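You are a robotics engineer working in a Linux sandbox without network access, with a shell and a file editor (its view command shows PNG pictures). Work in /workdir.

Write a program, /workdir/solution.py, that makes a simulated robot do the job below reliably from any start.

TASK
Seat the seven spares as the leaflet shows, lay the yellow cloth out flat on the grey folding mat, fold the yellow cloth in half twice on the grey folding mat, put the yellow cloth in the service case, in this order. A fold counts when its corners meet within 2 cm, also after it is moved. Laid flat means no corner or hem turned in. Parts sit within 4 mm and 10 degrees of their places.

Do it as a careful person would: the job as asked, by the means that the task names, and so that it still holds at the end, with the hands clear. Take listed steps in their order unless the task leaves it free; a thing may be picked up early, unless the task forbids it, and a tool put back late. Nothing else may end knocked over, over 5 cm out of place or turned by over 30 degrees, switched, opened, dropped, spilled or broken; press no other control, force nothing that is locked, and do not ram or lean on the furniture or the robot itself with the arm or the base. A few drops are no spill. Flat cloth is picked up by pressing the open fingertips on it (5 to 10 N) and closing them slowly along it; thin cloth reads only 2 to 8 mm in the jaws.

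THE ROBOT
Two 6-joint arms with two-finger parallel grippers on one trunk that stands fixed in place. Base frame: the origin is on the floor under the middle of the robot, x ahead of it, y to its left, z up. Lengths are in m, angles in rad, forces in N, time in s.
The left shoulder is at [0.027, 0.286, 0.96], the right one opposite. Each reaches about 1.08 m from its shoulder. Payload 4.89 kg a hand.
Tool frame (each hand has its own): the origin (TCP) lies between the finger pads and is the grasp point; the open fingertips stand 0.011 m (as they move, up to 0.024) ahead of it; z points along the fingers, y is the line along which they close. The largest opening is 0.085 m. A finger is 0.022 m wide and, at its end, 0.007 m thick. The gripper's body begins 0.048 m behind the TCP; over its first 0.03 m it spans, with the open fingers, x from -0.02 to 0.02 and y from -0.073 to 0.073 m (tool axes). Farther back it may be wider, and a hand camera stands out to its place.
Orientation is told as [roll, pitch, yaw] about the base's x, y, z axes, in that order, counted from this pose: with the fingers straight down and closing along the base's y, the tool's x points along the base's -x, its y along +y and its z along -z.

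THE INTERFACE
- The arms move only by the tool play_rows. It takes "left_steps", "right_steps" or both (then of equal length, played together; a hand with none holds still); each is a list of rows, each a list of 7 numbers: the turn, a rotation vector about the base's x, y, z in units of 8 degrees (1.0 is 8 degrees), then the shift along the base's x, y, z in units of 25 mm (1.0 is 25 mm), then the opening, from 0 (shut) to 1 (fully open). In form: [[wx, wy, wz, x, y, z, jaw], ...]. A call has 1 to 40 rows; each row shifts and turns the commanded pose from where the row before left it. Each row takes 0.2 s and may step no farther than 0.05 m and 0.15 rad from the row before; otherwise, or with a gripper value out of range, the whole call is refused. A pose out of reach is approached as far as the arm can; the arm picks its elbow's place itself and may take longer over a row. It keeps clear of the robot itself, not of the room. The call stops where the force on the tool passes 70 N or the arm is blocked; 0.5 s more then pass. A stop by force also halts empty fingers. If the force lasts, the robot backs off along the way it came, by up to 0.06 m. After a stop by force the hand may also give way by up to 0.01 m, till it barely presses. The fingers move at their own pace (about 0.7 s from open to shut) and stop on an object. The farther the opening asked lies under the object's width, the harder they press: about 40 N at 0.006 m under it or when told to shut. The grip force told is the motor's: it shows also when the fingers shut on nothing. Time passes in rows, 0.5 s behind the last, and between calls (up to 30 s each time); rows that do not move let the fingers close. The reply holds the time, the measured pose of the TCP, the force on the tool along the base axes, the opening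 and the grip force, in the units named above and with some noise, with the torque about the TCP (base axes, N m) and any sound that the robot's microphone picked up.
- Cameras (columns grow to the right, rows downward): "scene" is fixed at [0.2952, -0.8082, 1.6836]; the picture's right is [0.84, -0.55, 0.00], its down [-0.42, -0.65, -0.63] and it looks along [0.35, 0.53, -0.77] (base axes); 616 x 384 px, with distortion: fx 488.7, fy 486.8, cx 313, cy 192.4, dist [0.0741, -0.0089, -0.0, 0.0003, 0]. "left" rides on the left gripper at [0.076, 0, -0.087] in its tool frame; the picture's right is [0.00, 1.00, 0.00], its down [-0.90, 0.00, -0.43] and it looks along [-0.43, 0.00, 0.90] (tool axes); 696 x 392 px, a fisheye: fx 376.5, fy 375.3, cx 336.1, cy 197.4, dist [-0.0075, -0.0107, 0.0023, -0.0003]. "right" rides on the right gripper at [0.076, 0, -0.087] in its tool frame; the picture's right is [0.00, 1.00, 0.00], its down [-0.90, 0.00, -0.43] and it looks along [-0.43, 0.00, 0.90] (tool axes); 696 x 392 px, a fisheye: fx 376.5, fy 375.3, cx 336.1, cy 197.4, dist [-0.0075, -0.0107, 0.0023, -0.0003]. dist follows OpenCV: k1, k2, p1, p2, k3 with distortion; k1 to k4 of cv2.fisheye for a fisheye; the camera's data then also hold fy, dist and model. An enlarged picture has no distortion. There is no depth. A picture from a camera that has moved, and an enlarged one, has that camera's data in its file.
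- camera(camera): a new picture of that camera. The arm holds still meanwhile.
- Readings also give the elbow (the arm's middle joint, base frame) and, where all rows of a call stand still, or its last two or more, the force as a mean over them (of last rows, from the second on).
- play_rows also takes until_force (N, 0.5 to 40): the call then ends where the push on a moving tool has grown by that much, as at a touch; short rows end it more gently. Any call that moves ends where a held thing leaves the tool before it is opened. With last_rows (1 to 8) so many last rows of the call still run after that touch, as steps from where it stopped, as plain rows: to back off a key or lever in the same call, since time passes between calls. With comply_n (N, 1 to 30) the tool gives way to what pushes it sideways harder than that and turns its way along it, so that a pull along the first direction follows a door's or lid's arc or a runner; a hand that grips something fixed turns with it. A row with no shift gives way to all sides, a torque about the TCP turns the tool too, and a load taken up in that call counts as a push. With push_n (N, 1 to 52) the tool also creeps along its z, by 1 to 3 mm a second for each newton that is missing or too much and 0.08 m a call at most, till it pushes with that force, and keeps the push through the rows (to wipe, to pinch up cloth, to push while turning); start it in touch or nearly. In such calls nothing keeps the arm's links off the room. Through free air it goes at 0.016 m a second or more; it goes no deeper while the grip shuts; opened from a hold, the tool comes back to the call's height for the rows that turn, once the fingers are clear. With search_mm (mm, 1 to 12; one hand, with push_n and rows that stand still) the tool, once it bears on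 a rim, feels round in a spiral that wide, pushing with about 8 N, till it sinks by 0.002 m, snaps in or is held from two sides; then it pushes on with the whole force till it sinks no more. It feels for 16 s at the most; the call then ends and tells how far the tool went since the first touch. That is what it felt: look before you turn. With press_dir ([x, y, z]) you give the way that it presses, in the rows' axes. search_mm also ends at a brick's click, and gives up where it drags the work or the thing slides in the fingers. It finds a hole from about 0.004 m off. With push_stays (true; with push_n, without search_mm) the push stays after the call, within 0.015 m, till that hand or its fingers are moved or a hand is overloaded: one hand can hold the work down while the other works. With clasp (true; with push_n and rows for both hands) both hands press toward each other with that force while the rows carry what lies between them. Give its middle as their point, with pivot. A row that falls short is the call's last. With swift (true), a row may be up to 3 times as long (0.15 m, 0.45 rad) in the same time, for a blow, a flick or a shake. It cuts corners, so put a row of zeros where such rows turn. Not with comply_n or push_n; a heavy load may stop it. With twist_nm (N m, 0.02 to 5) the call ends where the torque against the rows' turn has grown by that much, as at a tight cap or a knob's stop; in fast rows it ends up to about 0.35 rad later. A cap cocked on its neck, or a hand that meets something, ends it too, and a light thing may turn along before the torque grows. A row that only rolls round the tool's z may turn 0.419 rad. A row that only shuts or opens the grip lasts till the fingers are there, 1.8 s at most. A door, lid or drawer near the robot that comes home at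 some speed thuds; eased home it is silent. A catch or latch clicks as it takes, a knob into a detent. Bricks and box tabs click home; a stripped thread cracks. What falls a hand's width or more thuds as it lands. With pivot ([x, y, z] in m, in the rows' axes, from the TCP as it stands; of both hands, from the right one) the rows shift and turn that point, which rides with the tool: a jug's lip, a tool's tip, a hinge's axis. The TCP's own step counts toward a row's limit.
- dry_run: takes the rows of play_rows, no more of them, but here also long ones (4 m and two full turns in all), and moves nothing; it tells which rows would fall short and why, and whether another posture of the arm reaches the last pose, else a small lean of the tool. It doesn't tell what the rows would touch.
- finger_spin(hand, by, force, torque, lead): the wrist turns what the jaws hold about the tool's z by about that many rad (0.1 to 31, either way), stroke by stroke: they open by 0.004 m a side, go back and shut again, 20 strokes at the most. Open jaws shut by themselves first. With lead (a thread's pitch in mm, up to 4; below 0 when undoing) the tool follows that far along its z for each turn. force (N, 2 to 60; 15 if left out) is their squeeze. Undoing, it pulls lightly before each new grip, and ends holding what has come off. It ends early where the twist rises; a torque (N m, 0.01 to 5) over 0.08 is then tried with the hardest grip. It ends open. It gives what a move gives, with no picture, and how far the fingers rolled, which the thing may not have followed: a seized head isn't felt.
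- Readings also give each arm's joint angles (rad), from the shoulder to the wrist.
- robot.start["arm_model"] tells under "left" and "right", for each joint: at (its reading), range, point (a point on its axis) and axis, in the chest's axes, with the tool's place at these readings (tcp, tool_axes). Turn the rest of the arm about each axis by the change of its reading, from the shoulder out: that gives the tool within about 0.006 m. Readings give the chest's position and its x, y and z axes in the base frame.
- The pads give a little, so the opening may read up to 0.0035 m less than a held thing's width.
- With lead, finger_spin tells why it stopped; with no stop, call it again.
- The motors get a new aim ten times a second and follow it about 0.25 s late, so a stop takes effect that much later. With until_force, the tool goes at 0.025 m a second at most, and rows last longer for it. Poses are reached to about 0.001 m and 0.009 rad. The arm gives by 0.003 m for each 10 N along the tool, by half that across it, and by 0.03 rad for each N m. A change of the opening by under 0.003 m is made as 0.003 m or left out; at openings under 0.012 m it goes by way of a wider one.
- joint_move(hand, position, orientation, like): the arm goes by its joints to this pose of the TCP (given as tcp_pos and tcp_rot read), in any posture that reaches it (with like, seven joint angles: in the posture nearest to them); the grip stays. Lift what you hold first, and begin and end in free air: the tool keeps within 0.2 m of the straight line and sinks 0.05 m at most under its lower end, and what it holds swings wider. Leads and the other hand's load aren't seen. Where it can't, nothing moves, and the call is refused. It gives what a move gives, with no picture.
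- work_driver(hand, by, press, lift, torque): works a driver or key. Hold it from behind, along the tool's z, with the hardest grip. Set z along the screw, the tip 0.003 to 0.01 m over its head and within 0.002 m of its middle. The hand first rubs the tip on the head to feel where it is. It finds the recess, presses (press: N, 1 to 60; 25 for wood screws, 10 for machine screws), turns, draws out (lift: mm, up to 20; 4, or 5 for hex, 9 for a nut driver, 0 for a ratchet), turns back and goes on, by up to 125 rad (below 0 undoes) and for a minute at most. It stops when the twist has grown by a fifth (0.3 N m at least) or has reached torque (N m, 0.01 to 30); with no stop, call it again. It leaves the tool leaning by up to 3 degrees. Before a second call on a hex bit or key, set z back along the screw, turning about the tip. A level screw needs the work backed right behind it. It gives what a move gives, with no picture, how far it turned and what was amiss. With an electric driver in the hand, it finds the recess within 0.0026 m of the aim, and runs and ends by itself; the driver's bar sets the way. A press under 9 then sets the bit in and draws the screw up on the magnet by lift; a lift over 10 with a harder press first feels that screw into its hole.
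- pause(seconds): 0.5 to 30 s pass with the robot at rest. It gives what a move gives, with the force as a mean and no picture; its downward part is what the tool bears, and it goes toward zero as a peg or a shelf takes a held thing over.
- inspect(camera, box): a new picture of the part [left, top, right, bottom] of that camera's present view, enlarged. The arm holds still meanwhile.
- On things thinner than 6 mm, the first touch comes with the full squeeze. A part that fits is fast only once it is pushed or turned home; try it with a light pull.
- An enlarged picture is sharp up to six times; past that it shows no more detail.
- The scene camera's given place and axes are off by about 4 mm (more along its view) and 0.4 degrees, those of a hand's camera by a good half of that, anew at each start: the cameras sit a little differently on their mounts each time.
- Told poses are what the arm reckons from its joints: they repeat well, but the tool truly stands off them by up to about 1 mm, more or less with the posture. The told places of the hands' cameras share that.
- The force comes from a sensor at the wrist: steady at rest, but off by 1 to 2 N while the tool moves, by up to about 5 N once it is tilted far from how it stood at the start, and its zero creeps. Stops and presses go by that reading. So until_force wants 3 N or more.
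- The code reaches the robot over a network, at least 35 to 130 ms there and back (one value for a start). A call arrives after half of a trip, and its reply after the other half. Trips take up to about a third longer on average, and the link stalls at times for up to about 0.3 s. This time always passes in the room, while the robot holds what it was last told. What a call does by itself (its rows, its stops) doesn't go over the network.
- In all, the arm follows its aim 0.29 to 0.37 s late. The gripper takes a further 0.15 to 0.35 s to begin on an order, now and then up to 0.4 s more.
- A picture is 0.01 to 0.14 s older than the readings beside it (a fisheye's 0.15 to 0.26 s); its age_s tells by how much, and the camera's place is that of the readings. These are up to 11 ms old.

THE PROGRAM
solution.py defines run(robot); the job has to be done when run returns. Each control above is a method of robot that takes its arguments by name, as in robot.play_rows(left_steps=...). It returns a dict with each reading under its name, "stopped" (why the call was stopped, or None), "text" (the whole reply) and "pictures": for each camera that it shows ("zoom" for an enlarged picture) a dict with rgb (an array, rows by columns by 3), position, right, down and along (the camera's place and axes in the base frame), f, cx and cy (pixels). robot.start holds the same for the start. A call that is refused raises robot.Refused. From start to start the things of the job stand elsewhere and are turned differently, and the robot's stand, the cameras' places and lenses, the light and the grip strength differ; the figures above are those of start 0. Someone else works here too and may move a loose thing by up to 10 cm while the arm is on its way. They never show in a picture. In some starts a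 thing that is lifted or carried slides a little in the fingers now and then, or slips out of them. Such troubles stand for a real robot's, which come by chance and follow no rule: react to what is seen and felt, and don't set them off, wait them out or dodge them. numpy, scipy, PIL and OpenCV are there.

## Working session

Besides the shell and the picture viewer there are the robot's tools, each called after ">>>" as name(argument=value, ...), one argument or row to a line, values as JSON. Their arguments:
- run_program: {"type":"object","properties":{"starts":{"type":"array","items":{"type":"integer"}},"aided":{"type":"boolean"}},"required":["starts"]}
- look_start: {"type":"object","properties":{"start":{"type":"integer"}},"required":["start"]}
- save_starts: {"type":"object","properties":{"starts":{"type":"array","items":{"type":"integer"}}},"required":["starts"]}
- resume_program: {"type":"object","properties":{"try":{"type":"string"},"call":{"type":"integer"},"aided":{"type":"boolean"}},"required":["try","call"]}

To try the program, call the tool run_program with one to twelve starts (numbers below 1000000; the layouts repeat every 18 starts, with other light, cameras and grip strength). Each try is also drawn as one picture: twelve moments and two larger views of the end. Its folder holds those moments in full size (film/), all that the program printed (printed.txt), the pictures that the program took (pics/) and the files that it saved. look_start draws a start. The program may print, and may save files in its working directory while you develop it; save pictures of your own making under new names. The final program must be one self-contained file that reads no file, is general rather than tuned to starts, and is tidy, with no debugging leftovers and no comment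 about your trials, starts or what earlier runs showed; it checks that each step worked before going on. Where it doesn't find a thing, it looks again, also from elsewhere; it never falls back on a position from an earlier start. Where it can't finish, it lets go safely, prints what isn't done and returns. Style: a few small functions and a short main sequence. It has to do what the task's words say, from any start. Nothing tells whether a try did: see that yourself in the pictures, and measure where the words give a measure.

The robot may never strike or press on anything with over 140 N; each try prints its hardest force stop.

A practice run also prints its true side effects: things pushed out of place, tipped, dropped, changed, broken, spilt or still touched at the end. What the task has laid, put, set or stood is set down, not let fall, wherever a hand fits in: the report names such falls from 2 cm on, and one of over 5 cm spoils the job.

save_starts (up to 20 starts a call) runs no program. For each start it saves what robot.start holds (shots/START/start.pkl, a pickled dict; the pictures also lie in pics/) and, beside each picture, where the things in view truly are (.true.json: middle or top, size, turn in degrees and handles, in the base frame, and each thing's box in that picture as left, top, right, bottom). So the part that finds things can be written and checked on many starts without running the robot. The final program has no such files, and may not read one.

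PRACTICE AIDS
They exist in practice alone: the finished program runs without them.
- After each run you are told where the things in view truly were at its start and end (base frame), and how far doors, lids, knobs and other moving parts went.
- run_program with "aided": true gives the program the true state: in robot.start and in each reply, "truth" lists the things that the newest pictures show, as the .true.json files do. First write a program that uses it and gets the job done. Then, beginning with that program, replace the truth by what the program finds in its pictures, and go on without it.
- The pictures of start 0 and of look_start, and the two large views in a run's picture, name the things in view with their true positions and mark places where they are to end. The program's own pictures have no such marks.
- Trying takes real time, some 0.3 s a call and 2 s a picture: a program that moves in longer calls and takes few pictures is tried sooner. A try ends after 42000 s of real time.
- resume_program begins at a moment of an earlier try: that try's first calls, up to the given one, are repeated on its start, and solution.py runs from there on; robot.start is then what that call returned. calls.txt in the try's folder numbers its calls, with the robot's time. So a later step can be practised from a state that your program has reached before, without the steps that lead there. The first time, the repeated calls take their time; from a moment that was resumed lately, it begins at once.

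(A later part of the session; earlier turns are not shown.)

View /tmp/a.png

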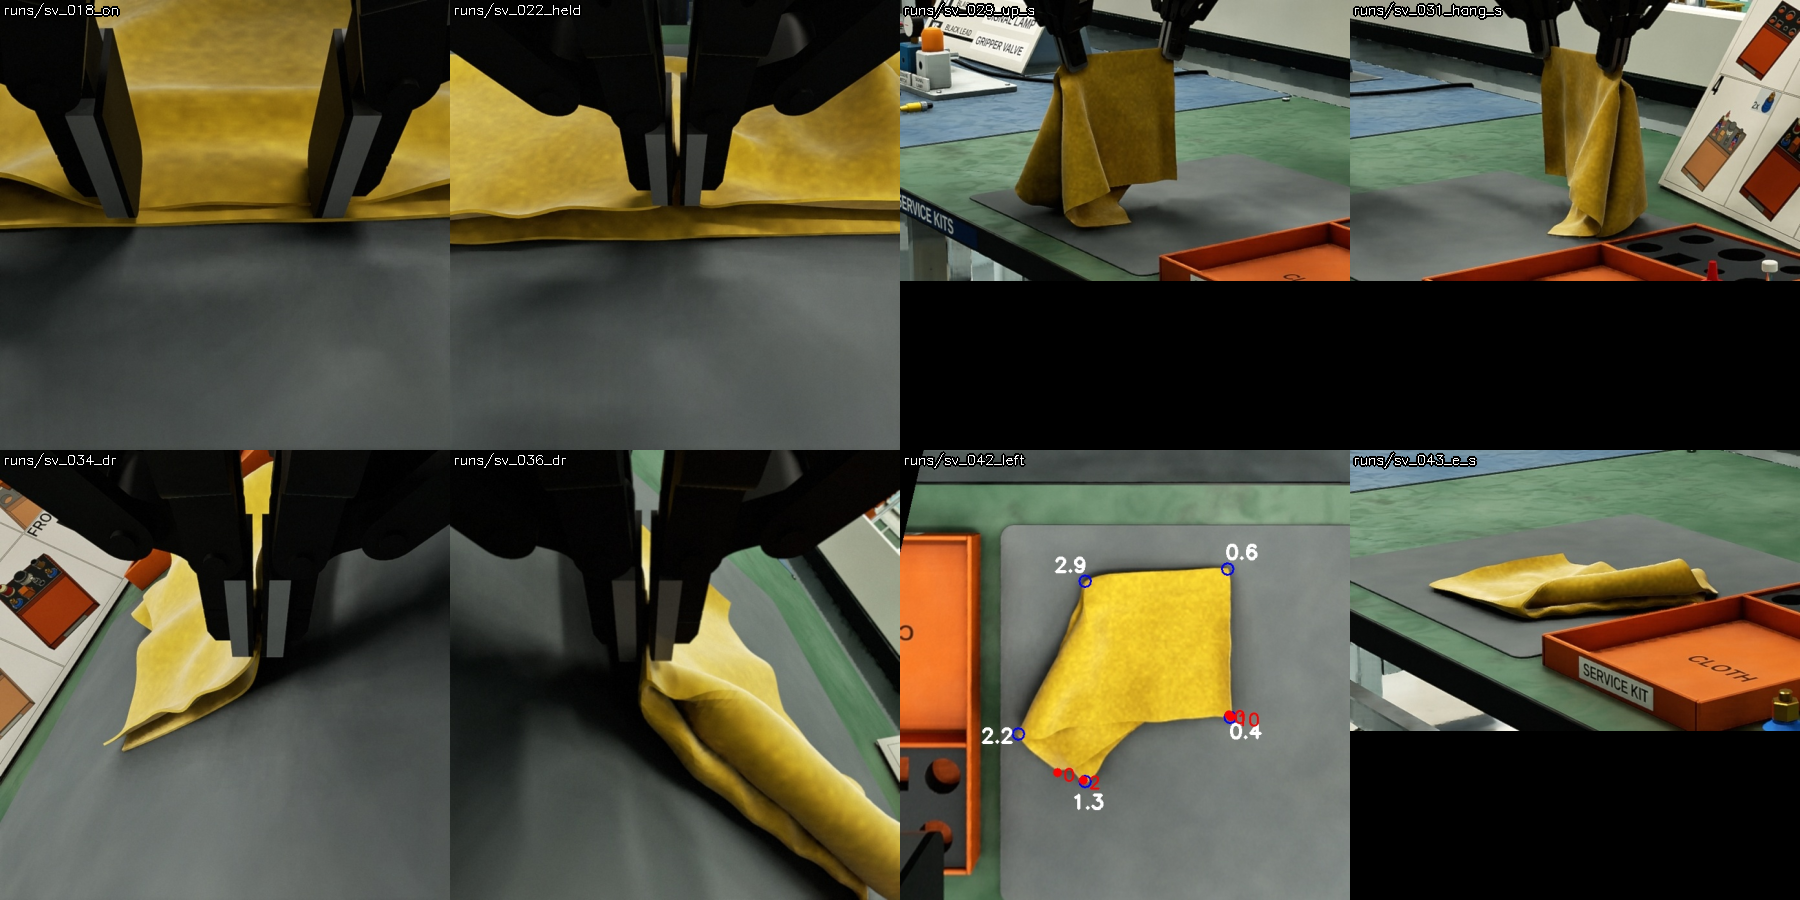

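```bash
cd /workdir; ls; ls src; wc -l src/*.py; cat src/a_base.py
```

```text
b.sh
build.sh
dev
pics
queue.txt
runs
shots
show.sh
show2.sh
solution.py
src
start0
a_base.py
b_see.py
c_spares.py
d_see.py
e_flat.py
f_fold.py
m_cal.py
m_cloth.py
m_drop.py
m_flat.py
m_spares.py
m_u1.py
m_u2.py
m_v1.py
m_v2.py
m_v3.py
m_v4.py
m_w1.py
m_w2.py
m_w3.py
m_w4.py
m_w5.py
m_w6.py
m_x1.py
m_x2.py
m_x3.py
m_x4.py
m_x5.py
m_y1.py
m_y2.py
m_y3.py
m_y4.py
m_y5.py
m_z1.py
m_z2.py
m_z3.py
m_z4.py
m_z5.py
state.py
x_dev.py
x_prim.py
x_u.py
x_v.py
x_w.py
   197 src/a_base.py
   135 src/b_see.py
   460 src/c_spares.py
   165 src/d_see.py
   306 src/e_flat.py
   159 src/f_fold.py
    17 src/m_cal.py
    13 src/m_cloth.py
    14 src/m_drop.py
    13 src/m_flat.py
    14 src/m_spares.py
    37 src/m_u1.py
    42 src/m_u2.py
    35 src/m_v1.py
    12 src/m_v2.py
    39 src/m_v3.py
    16 src/m_v4.py
    50 src/m_w1.py
    46 src/m_w2.py
    12 src/m_w3.py
     6 src/m_w4.py
    35 src/m_w5.py
    29 src/m_w6.py
    31 src/m_x1.py
    28 src/m_x2.py
    22 src/m_x3.py
    30 src/m_x4.py
    26 src/m_x5.py
    33 src/m_y1.py
    49 src/m_y2.py
    25 src/m_y3.py
    20 src/m_y4.py
    22 src/m_y5.py
    18 src/m_z1.py
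    40 src/m_z2.py
    31 src/m_z3.py
    37 src/m_z4.py
    26 src/m_z5.py
     2 src/state.py
    54 src/x_dev.py
    47 src/x_prim.py
    20 src/x_u.py
    22 src/x_v.py
    52 src/x_w.py
  2487 total
"""Pack the service case: seat the seven spares, then flatten the cloth, fold it twice and stow it."""
from collections import namedtuple
from itertools import chain, permutations
from types import SimpleNamespace

import cv2
import numpy as np
from scipy.ndimage import gaussian_filter1d, maximum_filter1d
from scipy.optimize import least_squares
from scipy.spatial.transform import Rotation
import pickle, time  #D
T0 = time.time()  #D
np.set_printoptions(precision=4, suppress=True, linewidth=200)  #D
def log(*a):  #D
    with open('log.txt', 'a') as f: print(*a, file=f)  #D

HANDS = ('left', 'right')
ARM_ROOT = {'left': np.array([0.06, 0.42, 0.96]), 'right': np.array([0.06, -0.42, 0.96])}
OPEN = 0.085
TABLE = 0.74


class Unfinished(Exception):
    """A step of the job could not be done."""


# ---------------------------------------------------------------- geometry

def wrap(angle, period=360):
    return (angle + period / 2) % period - period / 2


def heading(v):
    return np.degrees(np.arctan2(v[1], v[0]))


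def along(degrees):
    return np.array([np.cos(np.radians(degrees)), np.sin(np.radians(degrees))])


def norm(v):
    return np.linalg.norm(v, axis=-1)


def unit(v):
    return np.asarray(v, float) / (norm(v)[..., None] + 1e-12)


def turned(points, degrees):
    c, s = along(degrees)
    return np.asarray(points, float) @ np.array([[c, s], [-s, c]])


def placed(points, pose):
    """Points given in the frame of a thing at pose (x, y, turn), in the base frame."""
    return pose[:2] + turned(points, pose[2])


def local(points, pose):
    """The reverse of placed."""
    return turned(np.asarray(points)[..., :2] - pose[:2], -pose[2])


def axes(yaw, pitch=0, roll=0):
    """Tool axes; pitch swings the fingers forward and roll to the left, as seen at that yaw."""
    return Rotation.from_euler('xyz', [roll, -pitch, yaw], degrees=True).as_matrix() @ np.diag([-1, 1, -1])


def tip_ahead(opening):
    return np.interp(opening, [0, 0.02, 0.04, 0.06, OPEN], [0.0245, 0.024, 0.022, 0.0185, 0.011])


def reaches(hand, point, yaw, pitch=0, roll=0):
    """Whether the upper arm and forearm can span the way to the wrist in this pose."""
    fingers = axes(yaw, pitch, roll)[:, 2]
    wrist = point - 0.2421 * fingers - ARM_ROOT[hand]
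    offset = np.degrees(np.arcsin(min(1, 0.134 / norm(wrist[:2]))))
    ahead = np.r_[along(heading(wrist) + (offset if hand == 'left' else -offset)), 0]
    link = unit(np.cross(fingers, [-ahead[1], ahead[0], 0]))
    span = wrist - 0.1 * link * np.sign(link @ ahead)
    return np.hypot(span @ ahead, span[2]) < 0.797


def lean(hand, point, yaw, level=False):
    """The least (pitch, roll) that brings a point within reach; level keeps both fingertips equally high."""
    way = along(heading(point - ARM_ROOT[hand]) - yaw)
    if level:
        way = np.array([np.sign(way[0]), 0])
    return way * next((tilt for tilt in range(50) if reaches(hand, point, yaw, *way * tilt)), 50)


# ---------------------------------------------------------------- the robot

class Arms:
    """Moves and looks. A goal holds any of: p (place), by (shift), yaw, tilt (pitch, roll), w (opening)."""

    def __init__(self, robot):
        self.robot, self.reading = robot, robot.start
        if 'left_tcp_pos' not in self.reading: self.reading = robot.pause(seconds=0.5)  #D
        self.jaw = {hand: OPEN for hand in HANDS}
        self.jaw = {h: min(OPEN, self.width(h)) if self.width(h) > 0.012 else 0. for h in HANDS}  #D
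        self.lens = {hand: robot.camera(camera=hand)['pictures'][hand] for hand in HANDS}
        self.mount = {hand: np.zeros(6) for hand in HANDS}
        self.n = 2; self.truth = None  #D

    def pos(self, hand):
        return np.array(self.reading[hand + '_tcp_pos'])

    def angles(self, hand):
        roll, pitch, yaw = np.degrees(self.reading[hand + '_tcp_rot'])
        middle = -35 if hand == 'left' else 35
        return np.array([middle + wrap(yaw - middle), -pitch, roll])

    def width(self, hand):
        return self.reading[hand + '_width']

    def say(s, tag, *hs):  #D
        for h in hs: log('%3d %4.0fs(%4.0f) %-8s %-5s p=%s a=%s w=%.4f F=%s g=%.0f' % (s.n, s.reading['clock'], time.time() - T0, tag, h, s.pos(h), s.angles(h).round(), s.width(h), np.array(s.reading[h + '_ft_force']), s.reading[h + '_finger_force']))  #D
    def thing(s, name):  #D
        return [t for t in s.truth or [] if name in t['name']]  #D
    def rows(self, legs, step):
        """Rows for the legs, each a dict of goals by hand, and where they end."""
        now = {hand: np.r_[self.pos(hand), self.angles(hand), self.jaw[hand]]
               for hand in HANDS if any(hand in leg for leg in legs)}
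        rows = {hand: [] for hand in now}
        for leg in legs:
            then = {}
            for hand, old in now.items():
                goal = leg.get(hand, {})
                point = goal.get('p', old[:3]) + np.array(goal.get('by', (0, 0, 0)))
                yaw = goal.get('yaw', old[3])
                tilt = goal.get('tilt', lean(hand, point, yaw) if 'p' in goal else old[4:6])
                then[hand] = np.r_[point, yaw, tilt, goal.get('w', old[6])]
            count = leg.get('n') or int(max(max(norm((then[h] - now[h])[:3]) / leg.get('step', step),
                                                norm((then[h] - now[h])[3:6]) / 7.5) for h in now)) + 1
            for hand in now:
                path = np.linspace(now[hand], then[hand], count + 1)
                for a, b in zip(path, path[1:]):
                    turn = Rotation.from_matrix(axes(*b[3:6]) @ axes(*a[3:6]).T).as_rotvec(degrees=True)
                    opening = b[6] if 'n' in leg else then[hand][6]
                    rows[hand].append(np.r_[turn / 8, (b - a)[:3] / 0.025, np.clip(opening / OPEN, 0, 1)].tolist())
            now = then
        return rows, now

    def move(self, *legs, step=0.045, **options):
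        """Play the legs; tells whether every hand got to its goal."""
        rows, end = self.rows(legs, step)
        for first in range(0, len(next(iter(rows.values()))), 40):
            steps = {hand + '_steps': rows[hand][first:first + 40] for hand in rows}
            self.reading = self.robot.play_rows(**steps, **options)
            self.n += 1  #D
            if self.reading['stopped']:
                if 'as much as was asked' not in self.reading['stopped']: log('  STOPPED', self.n, self.reading['stopped'])  #D
                break
        self.jaw.update({hand: end[hand][6] for hand in end})
        for h in end:  #D
            if norm(end[h][:3] - self.pos(h)) > 0.008 and not options: log('  SHORT', self.n, h, end[h], self.pos(h), self.angles(h), [l for l in self.reading['text'].split('\n') if not l.startswith(('left_', 'right_', 'chest', 'clock'))])  #D
        if 'sound' in self.reading['text'] or 'hear' in self.reading['text']: log('  SOUND', self.n, [l for l in self.reading['text'].split('\n') if 'sound' in l or 'hear' in l])  #D
        return not self.reading['stopped'] and all(norm(end[hand][:3] - self.pos(hand)) < 0.006 for hand in end)

    def go(self, hand, *goals, **options):
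        return self.move(*[{hand: goal} for goal in goals], **options)

    def park(self, hand):
        """Lift a hand and draw it back to its own side."""
        here = self.pos(hand)
        self.go(hand, dict(p=[*here[:2], max(here[2], TABLE + 0.2)]),
                dict(p=[0.38, 0.58 if hand == 'left' else -0.58, TABLE + 0.42], yaw=0))

    def look(self, hand, at=None, radius=None):
        """A still picture from a hand: its whole view, or enlarged round a point."""
        self.reading = self.robot.pause(seconds=0.5)
        if at is None:
            reply = self.robot.camera(camera=hand)
            self.n += 2; self.truth = reply.get('truth')  #D
            return trued(reply['pictures'][hand], self.mount[hand])
        frame = axes(*self.angles(hand))
        right, down, ahead = np.array([[0, 1, 0], [-0.9, 0, -0.43], [-0.43, 0, 0.9]]) @ frame.T
        view = dict(self.lens[hand], position=self.pos(hand) + frame @ [0.076, 0, -0.087],
                    right=right, down=down, along=ahead)
        rim = project(view, [np.add(at, [*radius * along(a), 0]) for a in range(0, 360, 30)])
        low = np.clip(rim.min(0), 0, [636, 332])
        high = np.clip(rim.max(0), low + 60, [696, 392])
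        reply = self.robot.inspect(camera=hand, box=[int(v) for v in (*low, *high)])
        self.n += 2; self.truth = reply.get('truth')  #D
        return trued(reply['pictures']['zoom'], self.mount[hand])

    def view(self, hand, at, radius, height, yaw=0, pitch=0, back=0.03):
        """Bring a hand as nearly over a point as it reaches, height above the table, and look at the point."""
        point = np.r_[at[:2] - along(yaw) * (back + height * np.tan(np.radians(pitch))), TABLE + height]
        while not reaches(hand, point, yaw, *lean(hand, point, yaw).clip(-10, 10) + [pitch, 0]):
            point[:2] -= 0.005 * unit(point[:2] - ARM_ROOT[hand][:2])
        tilt = (pitch, 0) if reaches(hand, point, yaw, pitch) else lean(hand, point, yaw).clip(-10, 10) + [pitch, 0]
        here = self.pos(hand)
        rise = [dict(p=[*here[:2], min(point[2], TABLE + 0.16)])] if here[2] < min(point[2], TABLE + 0.14) - 0.005 else []
        self.go(hand, *rise, dict(p=point, yaw=yaw, tilt=tilt))
        return self.look(hand, at, radius)
```

```bash
cd /workdir; cat src/e_flat.py
```

```text
# ---------------------------------------------------------------- handling the cloth

BITE = 0.037
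CAP = [1e9]  #D


def cloth_place(scene):
    """Where the flat cloth's middle is to be: on the mat, a little toward where both arms reach best."""
    return scene.mat[:2] + [np.clip(0.3 * (0.6 - scene.mat[0]), -0.012, 0.012), 0]


def far_yaws(scene):
    """The hands' yaws at the far hem. Where the right one must lean, its camera is turned away from the case."""
    return dict(left=-90, right=90 if reaches('right', np.r_[cloth_place(scene) + [0.12, -0.085], TABLE + 0.05], 90, 6) else -90)


def finger_goal(hand, tip, yaw, inside, z, opening, slant):
    """The goal with the outer fingertip inside a tip of the cloth, the lower one z over the mat and the hand slanted outward.
    The slant gives way to the trunk and to the arm's reach."""
    side = np.sign(along(yaw + 90) @ tip.out)
    out = side * along(yaw + 90)
    if (slant * out)[0] < -5:
        slant = np.clip(slant, *np.array([-1, 1]) * np.interp(tip.at[0] - inside * out[0], [0.37, 0.47], [18, 45]))
    toward = np.sign(along(yaw) @ (tip.at - ARM_ROOT[hand][:2]))
    slants = np.linspace(slant, np.clip(slant, -10, 10), 20)
    for pitch, slant in [(0, less) for less in slants] + [(toward * pitch, slants[-1]) for pitch in range(51)]:
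        frame = axes(yaw, pitch, -side * slant)
        middle = tip.at - out * (inside + opening / 2 * np.cos(np.radians(slant)))
        rise = z + (opening / 2 + 0.007) * abs(frame[2, 1]) + 0.008 * abs(frame[2, 0])
        point = np.r_[middle, MAT_TOP + rise] - frame[:, 2] * tip_ahead(opening)
        if reaches(hand, point + [0, 0, 0.025], yaw, pitch, -side * slant):
            break
    return dict(p=point, yaw=yaw, tilt=(pitch, -side * slant), w=opening)


def fingers(grips, inside, z, opening=0, slant=0, **leg):
    """A leg of finger goals for grips, which give each hand its tip and its yaw."""
    return {**{hand: finger_goal(hand, *grip, inside, z, opening, slant) for hand, grip in grips.items()}, **leg}


def each(hands, n=None, **goal):
    return {**dict.fromkeys(hands, goal), 'n': n} if n else dict.fromkeys(hands, goal)


def has_cloth(arms, *hands):
    return all(arms.jaw[hand] == 0 and arms.width(hand) > 0.0009 for hand in hands)


def hand_yaw(hand, tip, usual, scene):
    """The yaw that closes the fingers most nearly across a tip, near the usual one, and what it costs in awkwardness."""
    points = obstacles(scene)

    def cost(yaw):
        pitch = abs(lean(hand, np.r_[tip.at, MAT_TOP + 0.05], yaw, level=True)[0])
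        room = clearance(tip.at - 0.015 * tip.out, yaw, 0.042, MAT_TOP, scene)
        camera = norm(points - [*tip.at - 0.076 * along(yaw), TABLE + 0.11 - 0.0015 * pitch]).min()
        return (abs(wrap(yaw - 90 - heading(tip.out), 180)) / 30 + max(0, abs(yaw - usual) - 75) / 30 + max(0, pitch - 20) / 5
                + 9 * (room < 0.003) + 9 * (camera < 0.035))

    yaws = -35 * SIDE[hand] + wrap(heading(tip.out) + np.arange(0, 360, 15) + 35 * SIDE[hand])
    return min((cost(yaw), yaw) for yaw in yaws if abs(yaw + 35 * SIDE[hand]) < 145)[::-1]


def hover(arms, goals):
    """Bring hands from wherever they are to 5 cm over their goals; tells whether they got there."""
    far = [hand for hand, goal in goals.items() if norm((arms.pos(hand) - goal['p'])[:2]) > 0.06]
    rise = {hand: dict(by=[0, 0, max(0, TABLE + 0.16 - arms.pos(hand)[2])]) for hand in far}
    high = {hand: dict(goals[hand], by=[0, 0, 0.14]) for hand in far}
    return arms.move(*([rise, high] if far else []), {hand: dict(goal, by=[0, 0, 0.05]) for hand, goal in goals.items()})


def pinch(arms, grips, bite=BITE, thick=0.0012):
    """Pinch the cloth at its edge: one finger presses on it while the other, down on the mat, ploughs the edge up against that one."""
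    def jaws(opening, z=0.003, **leg):
        slant = min(17, np.degrees(thick / (opening + 0.007)))
        return fingers(empty, bite - opening, z, opening, slant, **leg)

    wide = bite + 0.003
    for _ in range(3):
        empty = {hand: grip for hand, grip in grips.items() if not has_cloth(arms, hand)}
        if not hover(arms, jaws(wide)):
            return False
        empty = {hand: (edge_near(arms, hand, tip), yaw) for hand, (tip, yaw) in empty.items()}
        if any(tip is None for tip, _ in empty.values()):
            return False
        arms.move(jaws(wide, 0.03))
        arms.move(jaws(wide, 0.009, step=0.005), jaws(wide, step=0.0021), until_force=8)
        if any(arms.pos(hand)[2] > goal['p'][2] + 0.012 for hand, goal in jaws(wide).items()):
            log('   LANDED HIGH')  #D
            arms.move(each(empty, 2, by=[0, 0, 0.04]))
            return False
        arms.move(each(empty, 4), *[jaws(opening, n=2) for opening in np.linspace(wide, 0.015, 4)[1:]], each(empty, w=0), push_n=7)
        arms.say('shut', *empty)  #D
        arms.move(each(empty, 2, by=[0, 0, 0.02 if thick < 0.002 else 0.01]))
        arms.say('pinch', *empty)  #D
        if has_cloth(arms, *grips):
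            return True
    return False


def gather(arms, grips):
    """Pinch up a ridge of flat cloth between the fingers; tells whether all hands hold one."""
    for _ in range(3):
        empty = {hand: grip for hand, grip in grips.items() if not has_cloth(arms, hand)}
        if not hover(arms, fingers(empty, -0.021, 0.004, 0.042)):
            return False
        arms.move(fingers(empty, -0.021, 0.012, 0.042, step=0.015), fingers(empty, -0.021, 0.004, 0.042, n=3))
        arms.move(each(empty, 4), each(empty, 7, w=0.014), each(empty, w=0), push_n=7)
        arms.move(each(empty, 2, by=[0, 0, 0.02]))
        arms.say('gathered', *empty)  #D
        if has_cloth(arms, *grips):
            return True
    return False


def release(arms):
    """Lower whatever holds the cloth to the table, open it and lift it clear."""
    for hand in HANDS:
        if arms.jaw[hand] == 0:
            if has_cloth(arms, hand) and arms.pos(hand)[2] > TABLE + 0.05:
                arms.go(hand, dict(p=[*arms.pos(hand)[:2], TABLE + 0.04]), step=0.005, until_force=4)
            arms.go(hand, dict(w=0.04), dict(by=[0, 0, 0.06]))


def iron(arms, scene, tips):
    """At each tip, pin the cloth with one finger, skim outward with the other and press it down on what is turned up."""
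    for tip in sorted(tips, key=lambda tip: (tip.at[1] > scene.mat[1] - 0.05, heading(tip.out))):
        hand = 'left' if tip.at[1] > scene.mat[1] - 0.05 else 'right'
        yaw, cost = hand_yaw(hand, tip._replace(at=tip.at + 0.01 * tip.out), arms.angles(hand)[0], scene)
        pin = np.clip(tip.flaw + 0.04, 0.06, 0.09)

        def spread(opening, z=0.002, skim=0.004, **leg):
            return fingers({hand: (tip, yaw)}, pin - opening, z, opening, -np.degrees(skim / (opening + 0.007)), **leg)

        stand_by(arms, HANDS[hand == 'left'], scene)
        log('   iron', hand, tip, round(yaw), round(cost, 1))  #D
        if cost < 6 and hover(arms, spread(0.016)):
            arms.move(spread(0.016, 0.015, step=0.02), spread(0.016, n=3))
            strokes = [spread(opening, n=3) for opening in np.linspace(0.016, pin - 0.012, 5)[1:]]
            arms.move(each([hand], 3), *strokes, each([hand], 2), spread(pin - 0.012, skim=0, n=4), each([hand], 3), push_n=6)
            arms.say('ironed', hand)  #D
            arms.move(each([hand], 3, by=[0, 0, 0.05]))


# ---------------------------------------------------------------- laying the cloth flat

def trail(arms, scene, hand):
    """Let the cloth hang from one hand and draw it out along the mat; tells whether it is still held."""
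    def at(y, z):
        return dict(p=[scene.mat[0] - 0.03, scene.mat[1] + y, z], yaw=0)

    here = arms.pos(hand)
    arms.go(hand, dict(p=[*(here[:2] + at(-0.12, 0)['p'][:2]) / 2, TABLE + 0.36]), at(-0.17, TABLE + 0.43), step=0.04)
    if has_cloth(arms, hand):
        arms.go(hand, at(-0.05, TABLE + 0.36), at(0.22, TABLE + 0.08), at(0.28, TABLE + 0.035), step=0.035)
    arms.say('trailed', hand)  #D
    return has_cloth(arms, hand)


def lay(arms, scene, by_corners):
    """Spread the cloth between both hands, let it hang before the table, draw it over the edge onto the mat and let go."""
    start, span = (arms.pos('left') + arms.pos('right'))[:2] / 2, (arms.pos('left') - arms.pos('right'))[:2]
    yaws = dict(left=-90, right=90) if by_corners else far_yaws(scene)
    width, turn = norm(span), wrap(heading(span) - 90)
    edge, (x, y) = scene.mat[0] - 0.218, cloth_place(scene)

    def both(x, z, y=y, skew=0):
        return {hand: dict(p=[*[x, y] + side * along(90 + skew) * width / 2, TABLE + z], yaw=yaws[hand]) for hand, side in SIDE.items()}

    legs = []
    for part in 0.25, 0.5, 0.75, 1:
        at = start + part * ([edge + 0.1, y] - start)
        legs.append(both(at[0], min(0.34, 0.06 + 0.4 * part), at[1], (1 - part) * turn))
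        for hand in HANDS:
            legs[-1][hand]['yaw'] += (1 - part) * (arms.angles(hand)[0] - yaws[hand])
    arms.move(*legs, step=0.04)
    if by_corners:
        width = max(width, 0.3)
        arms.move(both(edge + 0.1, 0.34), step=0.005, until_force=3)
        arms.say('taut', *HANDS)  #D
        width = arms.pos('left')[1] - arms.pos('right')[1] - 0.005
    log('   span %.3f' % width)  #D
    if has_cloth(arms, *HANDS):
        arms.move(both(edge - 0.04, 0.33), both(edge - 0.04, 0.14))
        arms.move(both(edge + 0.05, 0.08 if by_corners else 0.1), step=0.04)
    if by_corners:
        end, short = x + CLOTH / 2 - np.clip((CLOTH - width) / 2, 0.012, 0.035), both(x + 0.035, 0.05)
        yaws = dict(left=-45, right=45)
        arms.move(dict(short, step=0.035), both(end, 0.04), step=0.02)
    else:
        hems = {hand: (Tip(np.array([x + CLOTH / 2, y + side * width / 2]), along(0)), yaws[hand]) for hand, side in SIDE.items()}
        arms.move(fingers(hems, 0.1, 0.08, step=0.03), fingers(hems, BITE, 0.05, step=0.015))
        arms.move(each(HANDS, w=OPEN), each(HANDS, 3), each(HANDS, 3, by=[0.02, 0, 0.02]))
    arms.say('laid', *HANDS)  #D


def near_hem(cloth, scene):
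    """Grips on the near hem of a cloth that is nearly open, away from its corners, or None if the hands cannot get there."""
    near_right, _, _, near_left = corners_of(cloth)
    turn, length = heading(near_left - near_right) - 90, norm(near_left - near_right)
    tips = {hand: hem_at(near_left, near_right, 0.5 - side * 0.093 / length) for hand, side in SIDE.items()}
    fits = {hand: hand_yaw(hand, tip, far_yaws(scene)[hand] + turn, scene) for hand, tip in tips.items()}
    log('   hem', tips['left'].at, tips['right'].at, fits)  #D
    if length > 0.24 and max(cost for _, cost in fits.values()) < 3:
        return {hand: (tip, fits[hand][0]) for hand, tip in tips.items()}
    return None


def best_pair(cloth, scene, failed):
    """Grips at the two tips most like neighbouring corners, or None."""
    pairs = []
    for a, b in permutations(cloth.tips, 2):
        span = a.at - b.at
        if 0.18 < norm(span) < 0.3 and abs(wrap(heading(span) - 80)) < 90:
            beyond = cross(span, cloth.outline.mean(0) - b.at) < 0
            first, second = (a, b) if beyond else (b, a)
            hem = np.roll(cloth.outline, -first.index, 0)[:(second.index - first.index) % len(cloth.outline)]
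            cost = a.flaw + b.flaw + max(0, abs(norm(span) - CLOTH) - 0.005) / 0.015 + abs(wrap(heading(span) - 90)) / 60
            cost += abs(cross(hem - b.at, unit(span))).max() / 0.015 + 4 * (tries_at(a.at, failed) + tries_at(b.at, failed))
            pairs.append((cost + (not beyond), len(pairs), dict(left=a, right=b), heading(span)))
    for cost, _, tips, way in sorted(pairs)[:4]:
        fits = {hand: hand_yaw(hand, tip, way - 180 * (hand == 'left'), scene) for hand, tip in tips.items()}
        log('   pair %.1f' % cost, tips['left'].at, tips['right'].at, fits)  #D
        if max(cost for _, cost in fits.values()) < 3:
            return {hand: (tip, fits[hand][0]) for hand, tip in tips.items()}
    return None


def best_corner(cloth, scene, last, failed):
    """A grip for one hand at the likeliest corner, far from the last grip if there was one, or None."""
    grips = []
    for tip in cloth.tips:
        hand = 'left' if tip.at[1] > scene.mat[1] - 0.2 and norm(tip.at - ARM_ROOT['left'][:2]) < norm(tip.at - ARM_ROOT['right'][:2]) + 0.15 else 'right'
        yaw, cost = hand_yaw(hand, tip, 0, scene)
        if cost < 8:
            cost += tip.flaw - sum(norm(tip.at - place) for place in last) / 0.02 + 9 * tries_at(tip.at, failed)
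            grips.append((cost, len(grips), {hand: (tip, yaw)}))
    log('   corner', grips and min(grips))  #D
    return min(grips)[2] if grips else None


def neighbour(arms, scene):
    """With the cloth trailing from a corner in the left hand, a grip for the right at the next corner or the hem near it, or None."""
    held = arms.pos('left')[:2]
    cloth = see_cloth(arms, scene, held - [0, 0.2], 'right')
    if cloth is None or norm(cloth.outline - held).max() < 0.3:
        return None
    reach = norm(cloth.outline - held)
    axis, ring = unit(cloth.outline[reach.argmax()] - held), np.flatnonzero(abs(reach - 0.26) < 0.02)
    widest = ring[abs(cross(cloth.outline[ring] - held, axis)).argmax()]
    hem = hem_at(*cloth.outline.take([widest - 8, widest + 8], 0, mode='wrap'), 0.5)._replace(flaw=1.5)
    tip = min([hem] + [tip for tip in cloth.tips if 0.21 < norm(tip.at - held) < 0.28], key=lambda tip: tip.flaw)
    yaw, cost = hand_yaw('right', tip, heading(held - tip.at), scene)
    log('   neighbour', tip, yaw, cost)  #D
    return {'right': (tip, yaw)} if cost < 4 else None


def in_place(cloth, scene):
    """Whether the cloth lies about square on the mat and within its edges."""
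    corners = local(corners_of(cloth), scene.mat)
    return abs(corners).max() < 0.176 and abs(wrap(heading(corners[1] - corners[0]))) < 10


def lies_flat(cloth, limit=0.024):
    return abs(sides_of(corners_of(cloth)) - CLOTH - 0.004).max() < 0.008 and not flaws(cloth, limit)


def flatten(arms, scene, at):
    """Lay the cloth out flat on the mat, taking it up again by better corners, and at last by a hem, until it is."""
    last, failed, areas = [], [], [0]
    for turn in range(30):
        if arms.reading['clock'] > CAP[0]: break  #D
        cloth = find_cloth(arms, scene, at)
        at = cloth_place(scene)
        if cloth.area > 0.93 and in_place(cloth, scene):
            found = flaws(cloth)
            if 0 < len(found) <= 6:
                iron(arms, scene, found)
                cloth = find_cloth(arms, scene, at)
            if in_place(cloth, scene) and lies_flat(cloth, np.interp(turn, [5, 12], [0.016, 0.024])):
                return cloth
        gaining = cloth.area > 0.5 and (len(areas) < 3 or cloth.area > min(0.85, max(areas[:-1]) + 0.05))
        hem = cloth.area > 0.85 and not failed and near_hem(cloth, scene)
        grips = hem or gaining and best_pair(cloth, scene, failed) or best_corner(cloth, scene, last, failed)
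        if not grips:
            break
        if len(grips) == 1:
            stand_by(arms, HANDS['left' in grips], scene)
        if not pinch(arms, grips):
            failed += [tip.at for hand, (tip, _) in grips.items() if not has_cloth(arms, hand)]
            release(arms)
            stand_by(arms, 'left', scene)
            scene.case = find_case(arms, scene.filled, scene.case)
        elif len(grips) == 2:
            lay(arms, scene, not hem)
            last, failed, areas = [], [], areas + [cloth.area]
        else:
            last, failed, areas = [arms.pos(hand)[:2] for hand in grips if trail(arms, scene, hand)], [], [0]
            grips = has_cloth(arms, 'left') and neighbour(arms, scene)
            if grips and pinch(arms, grips):
                lay(arms, scene, True)
                last = []
        release(arms)
    raise Unfinished('the cloth could not be laid flat')
```

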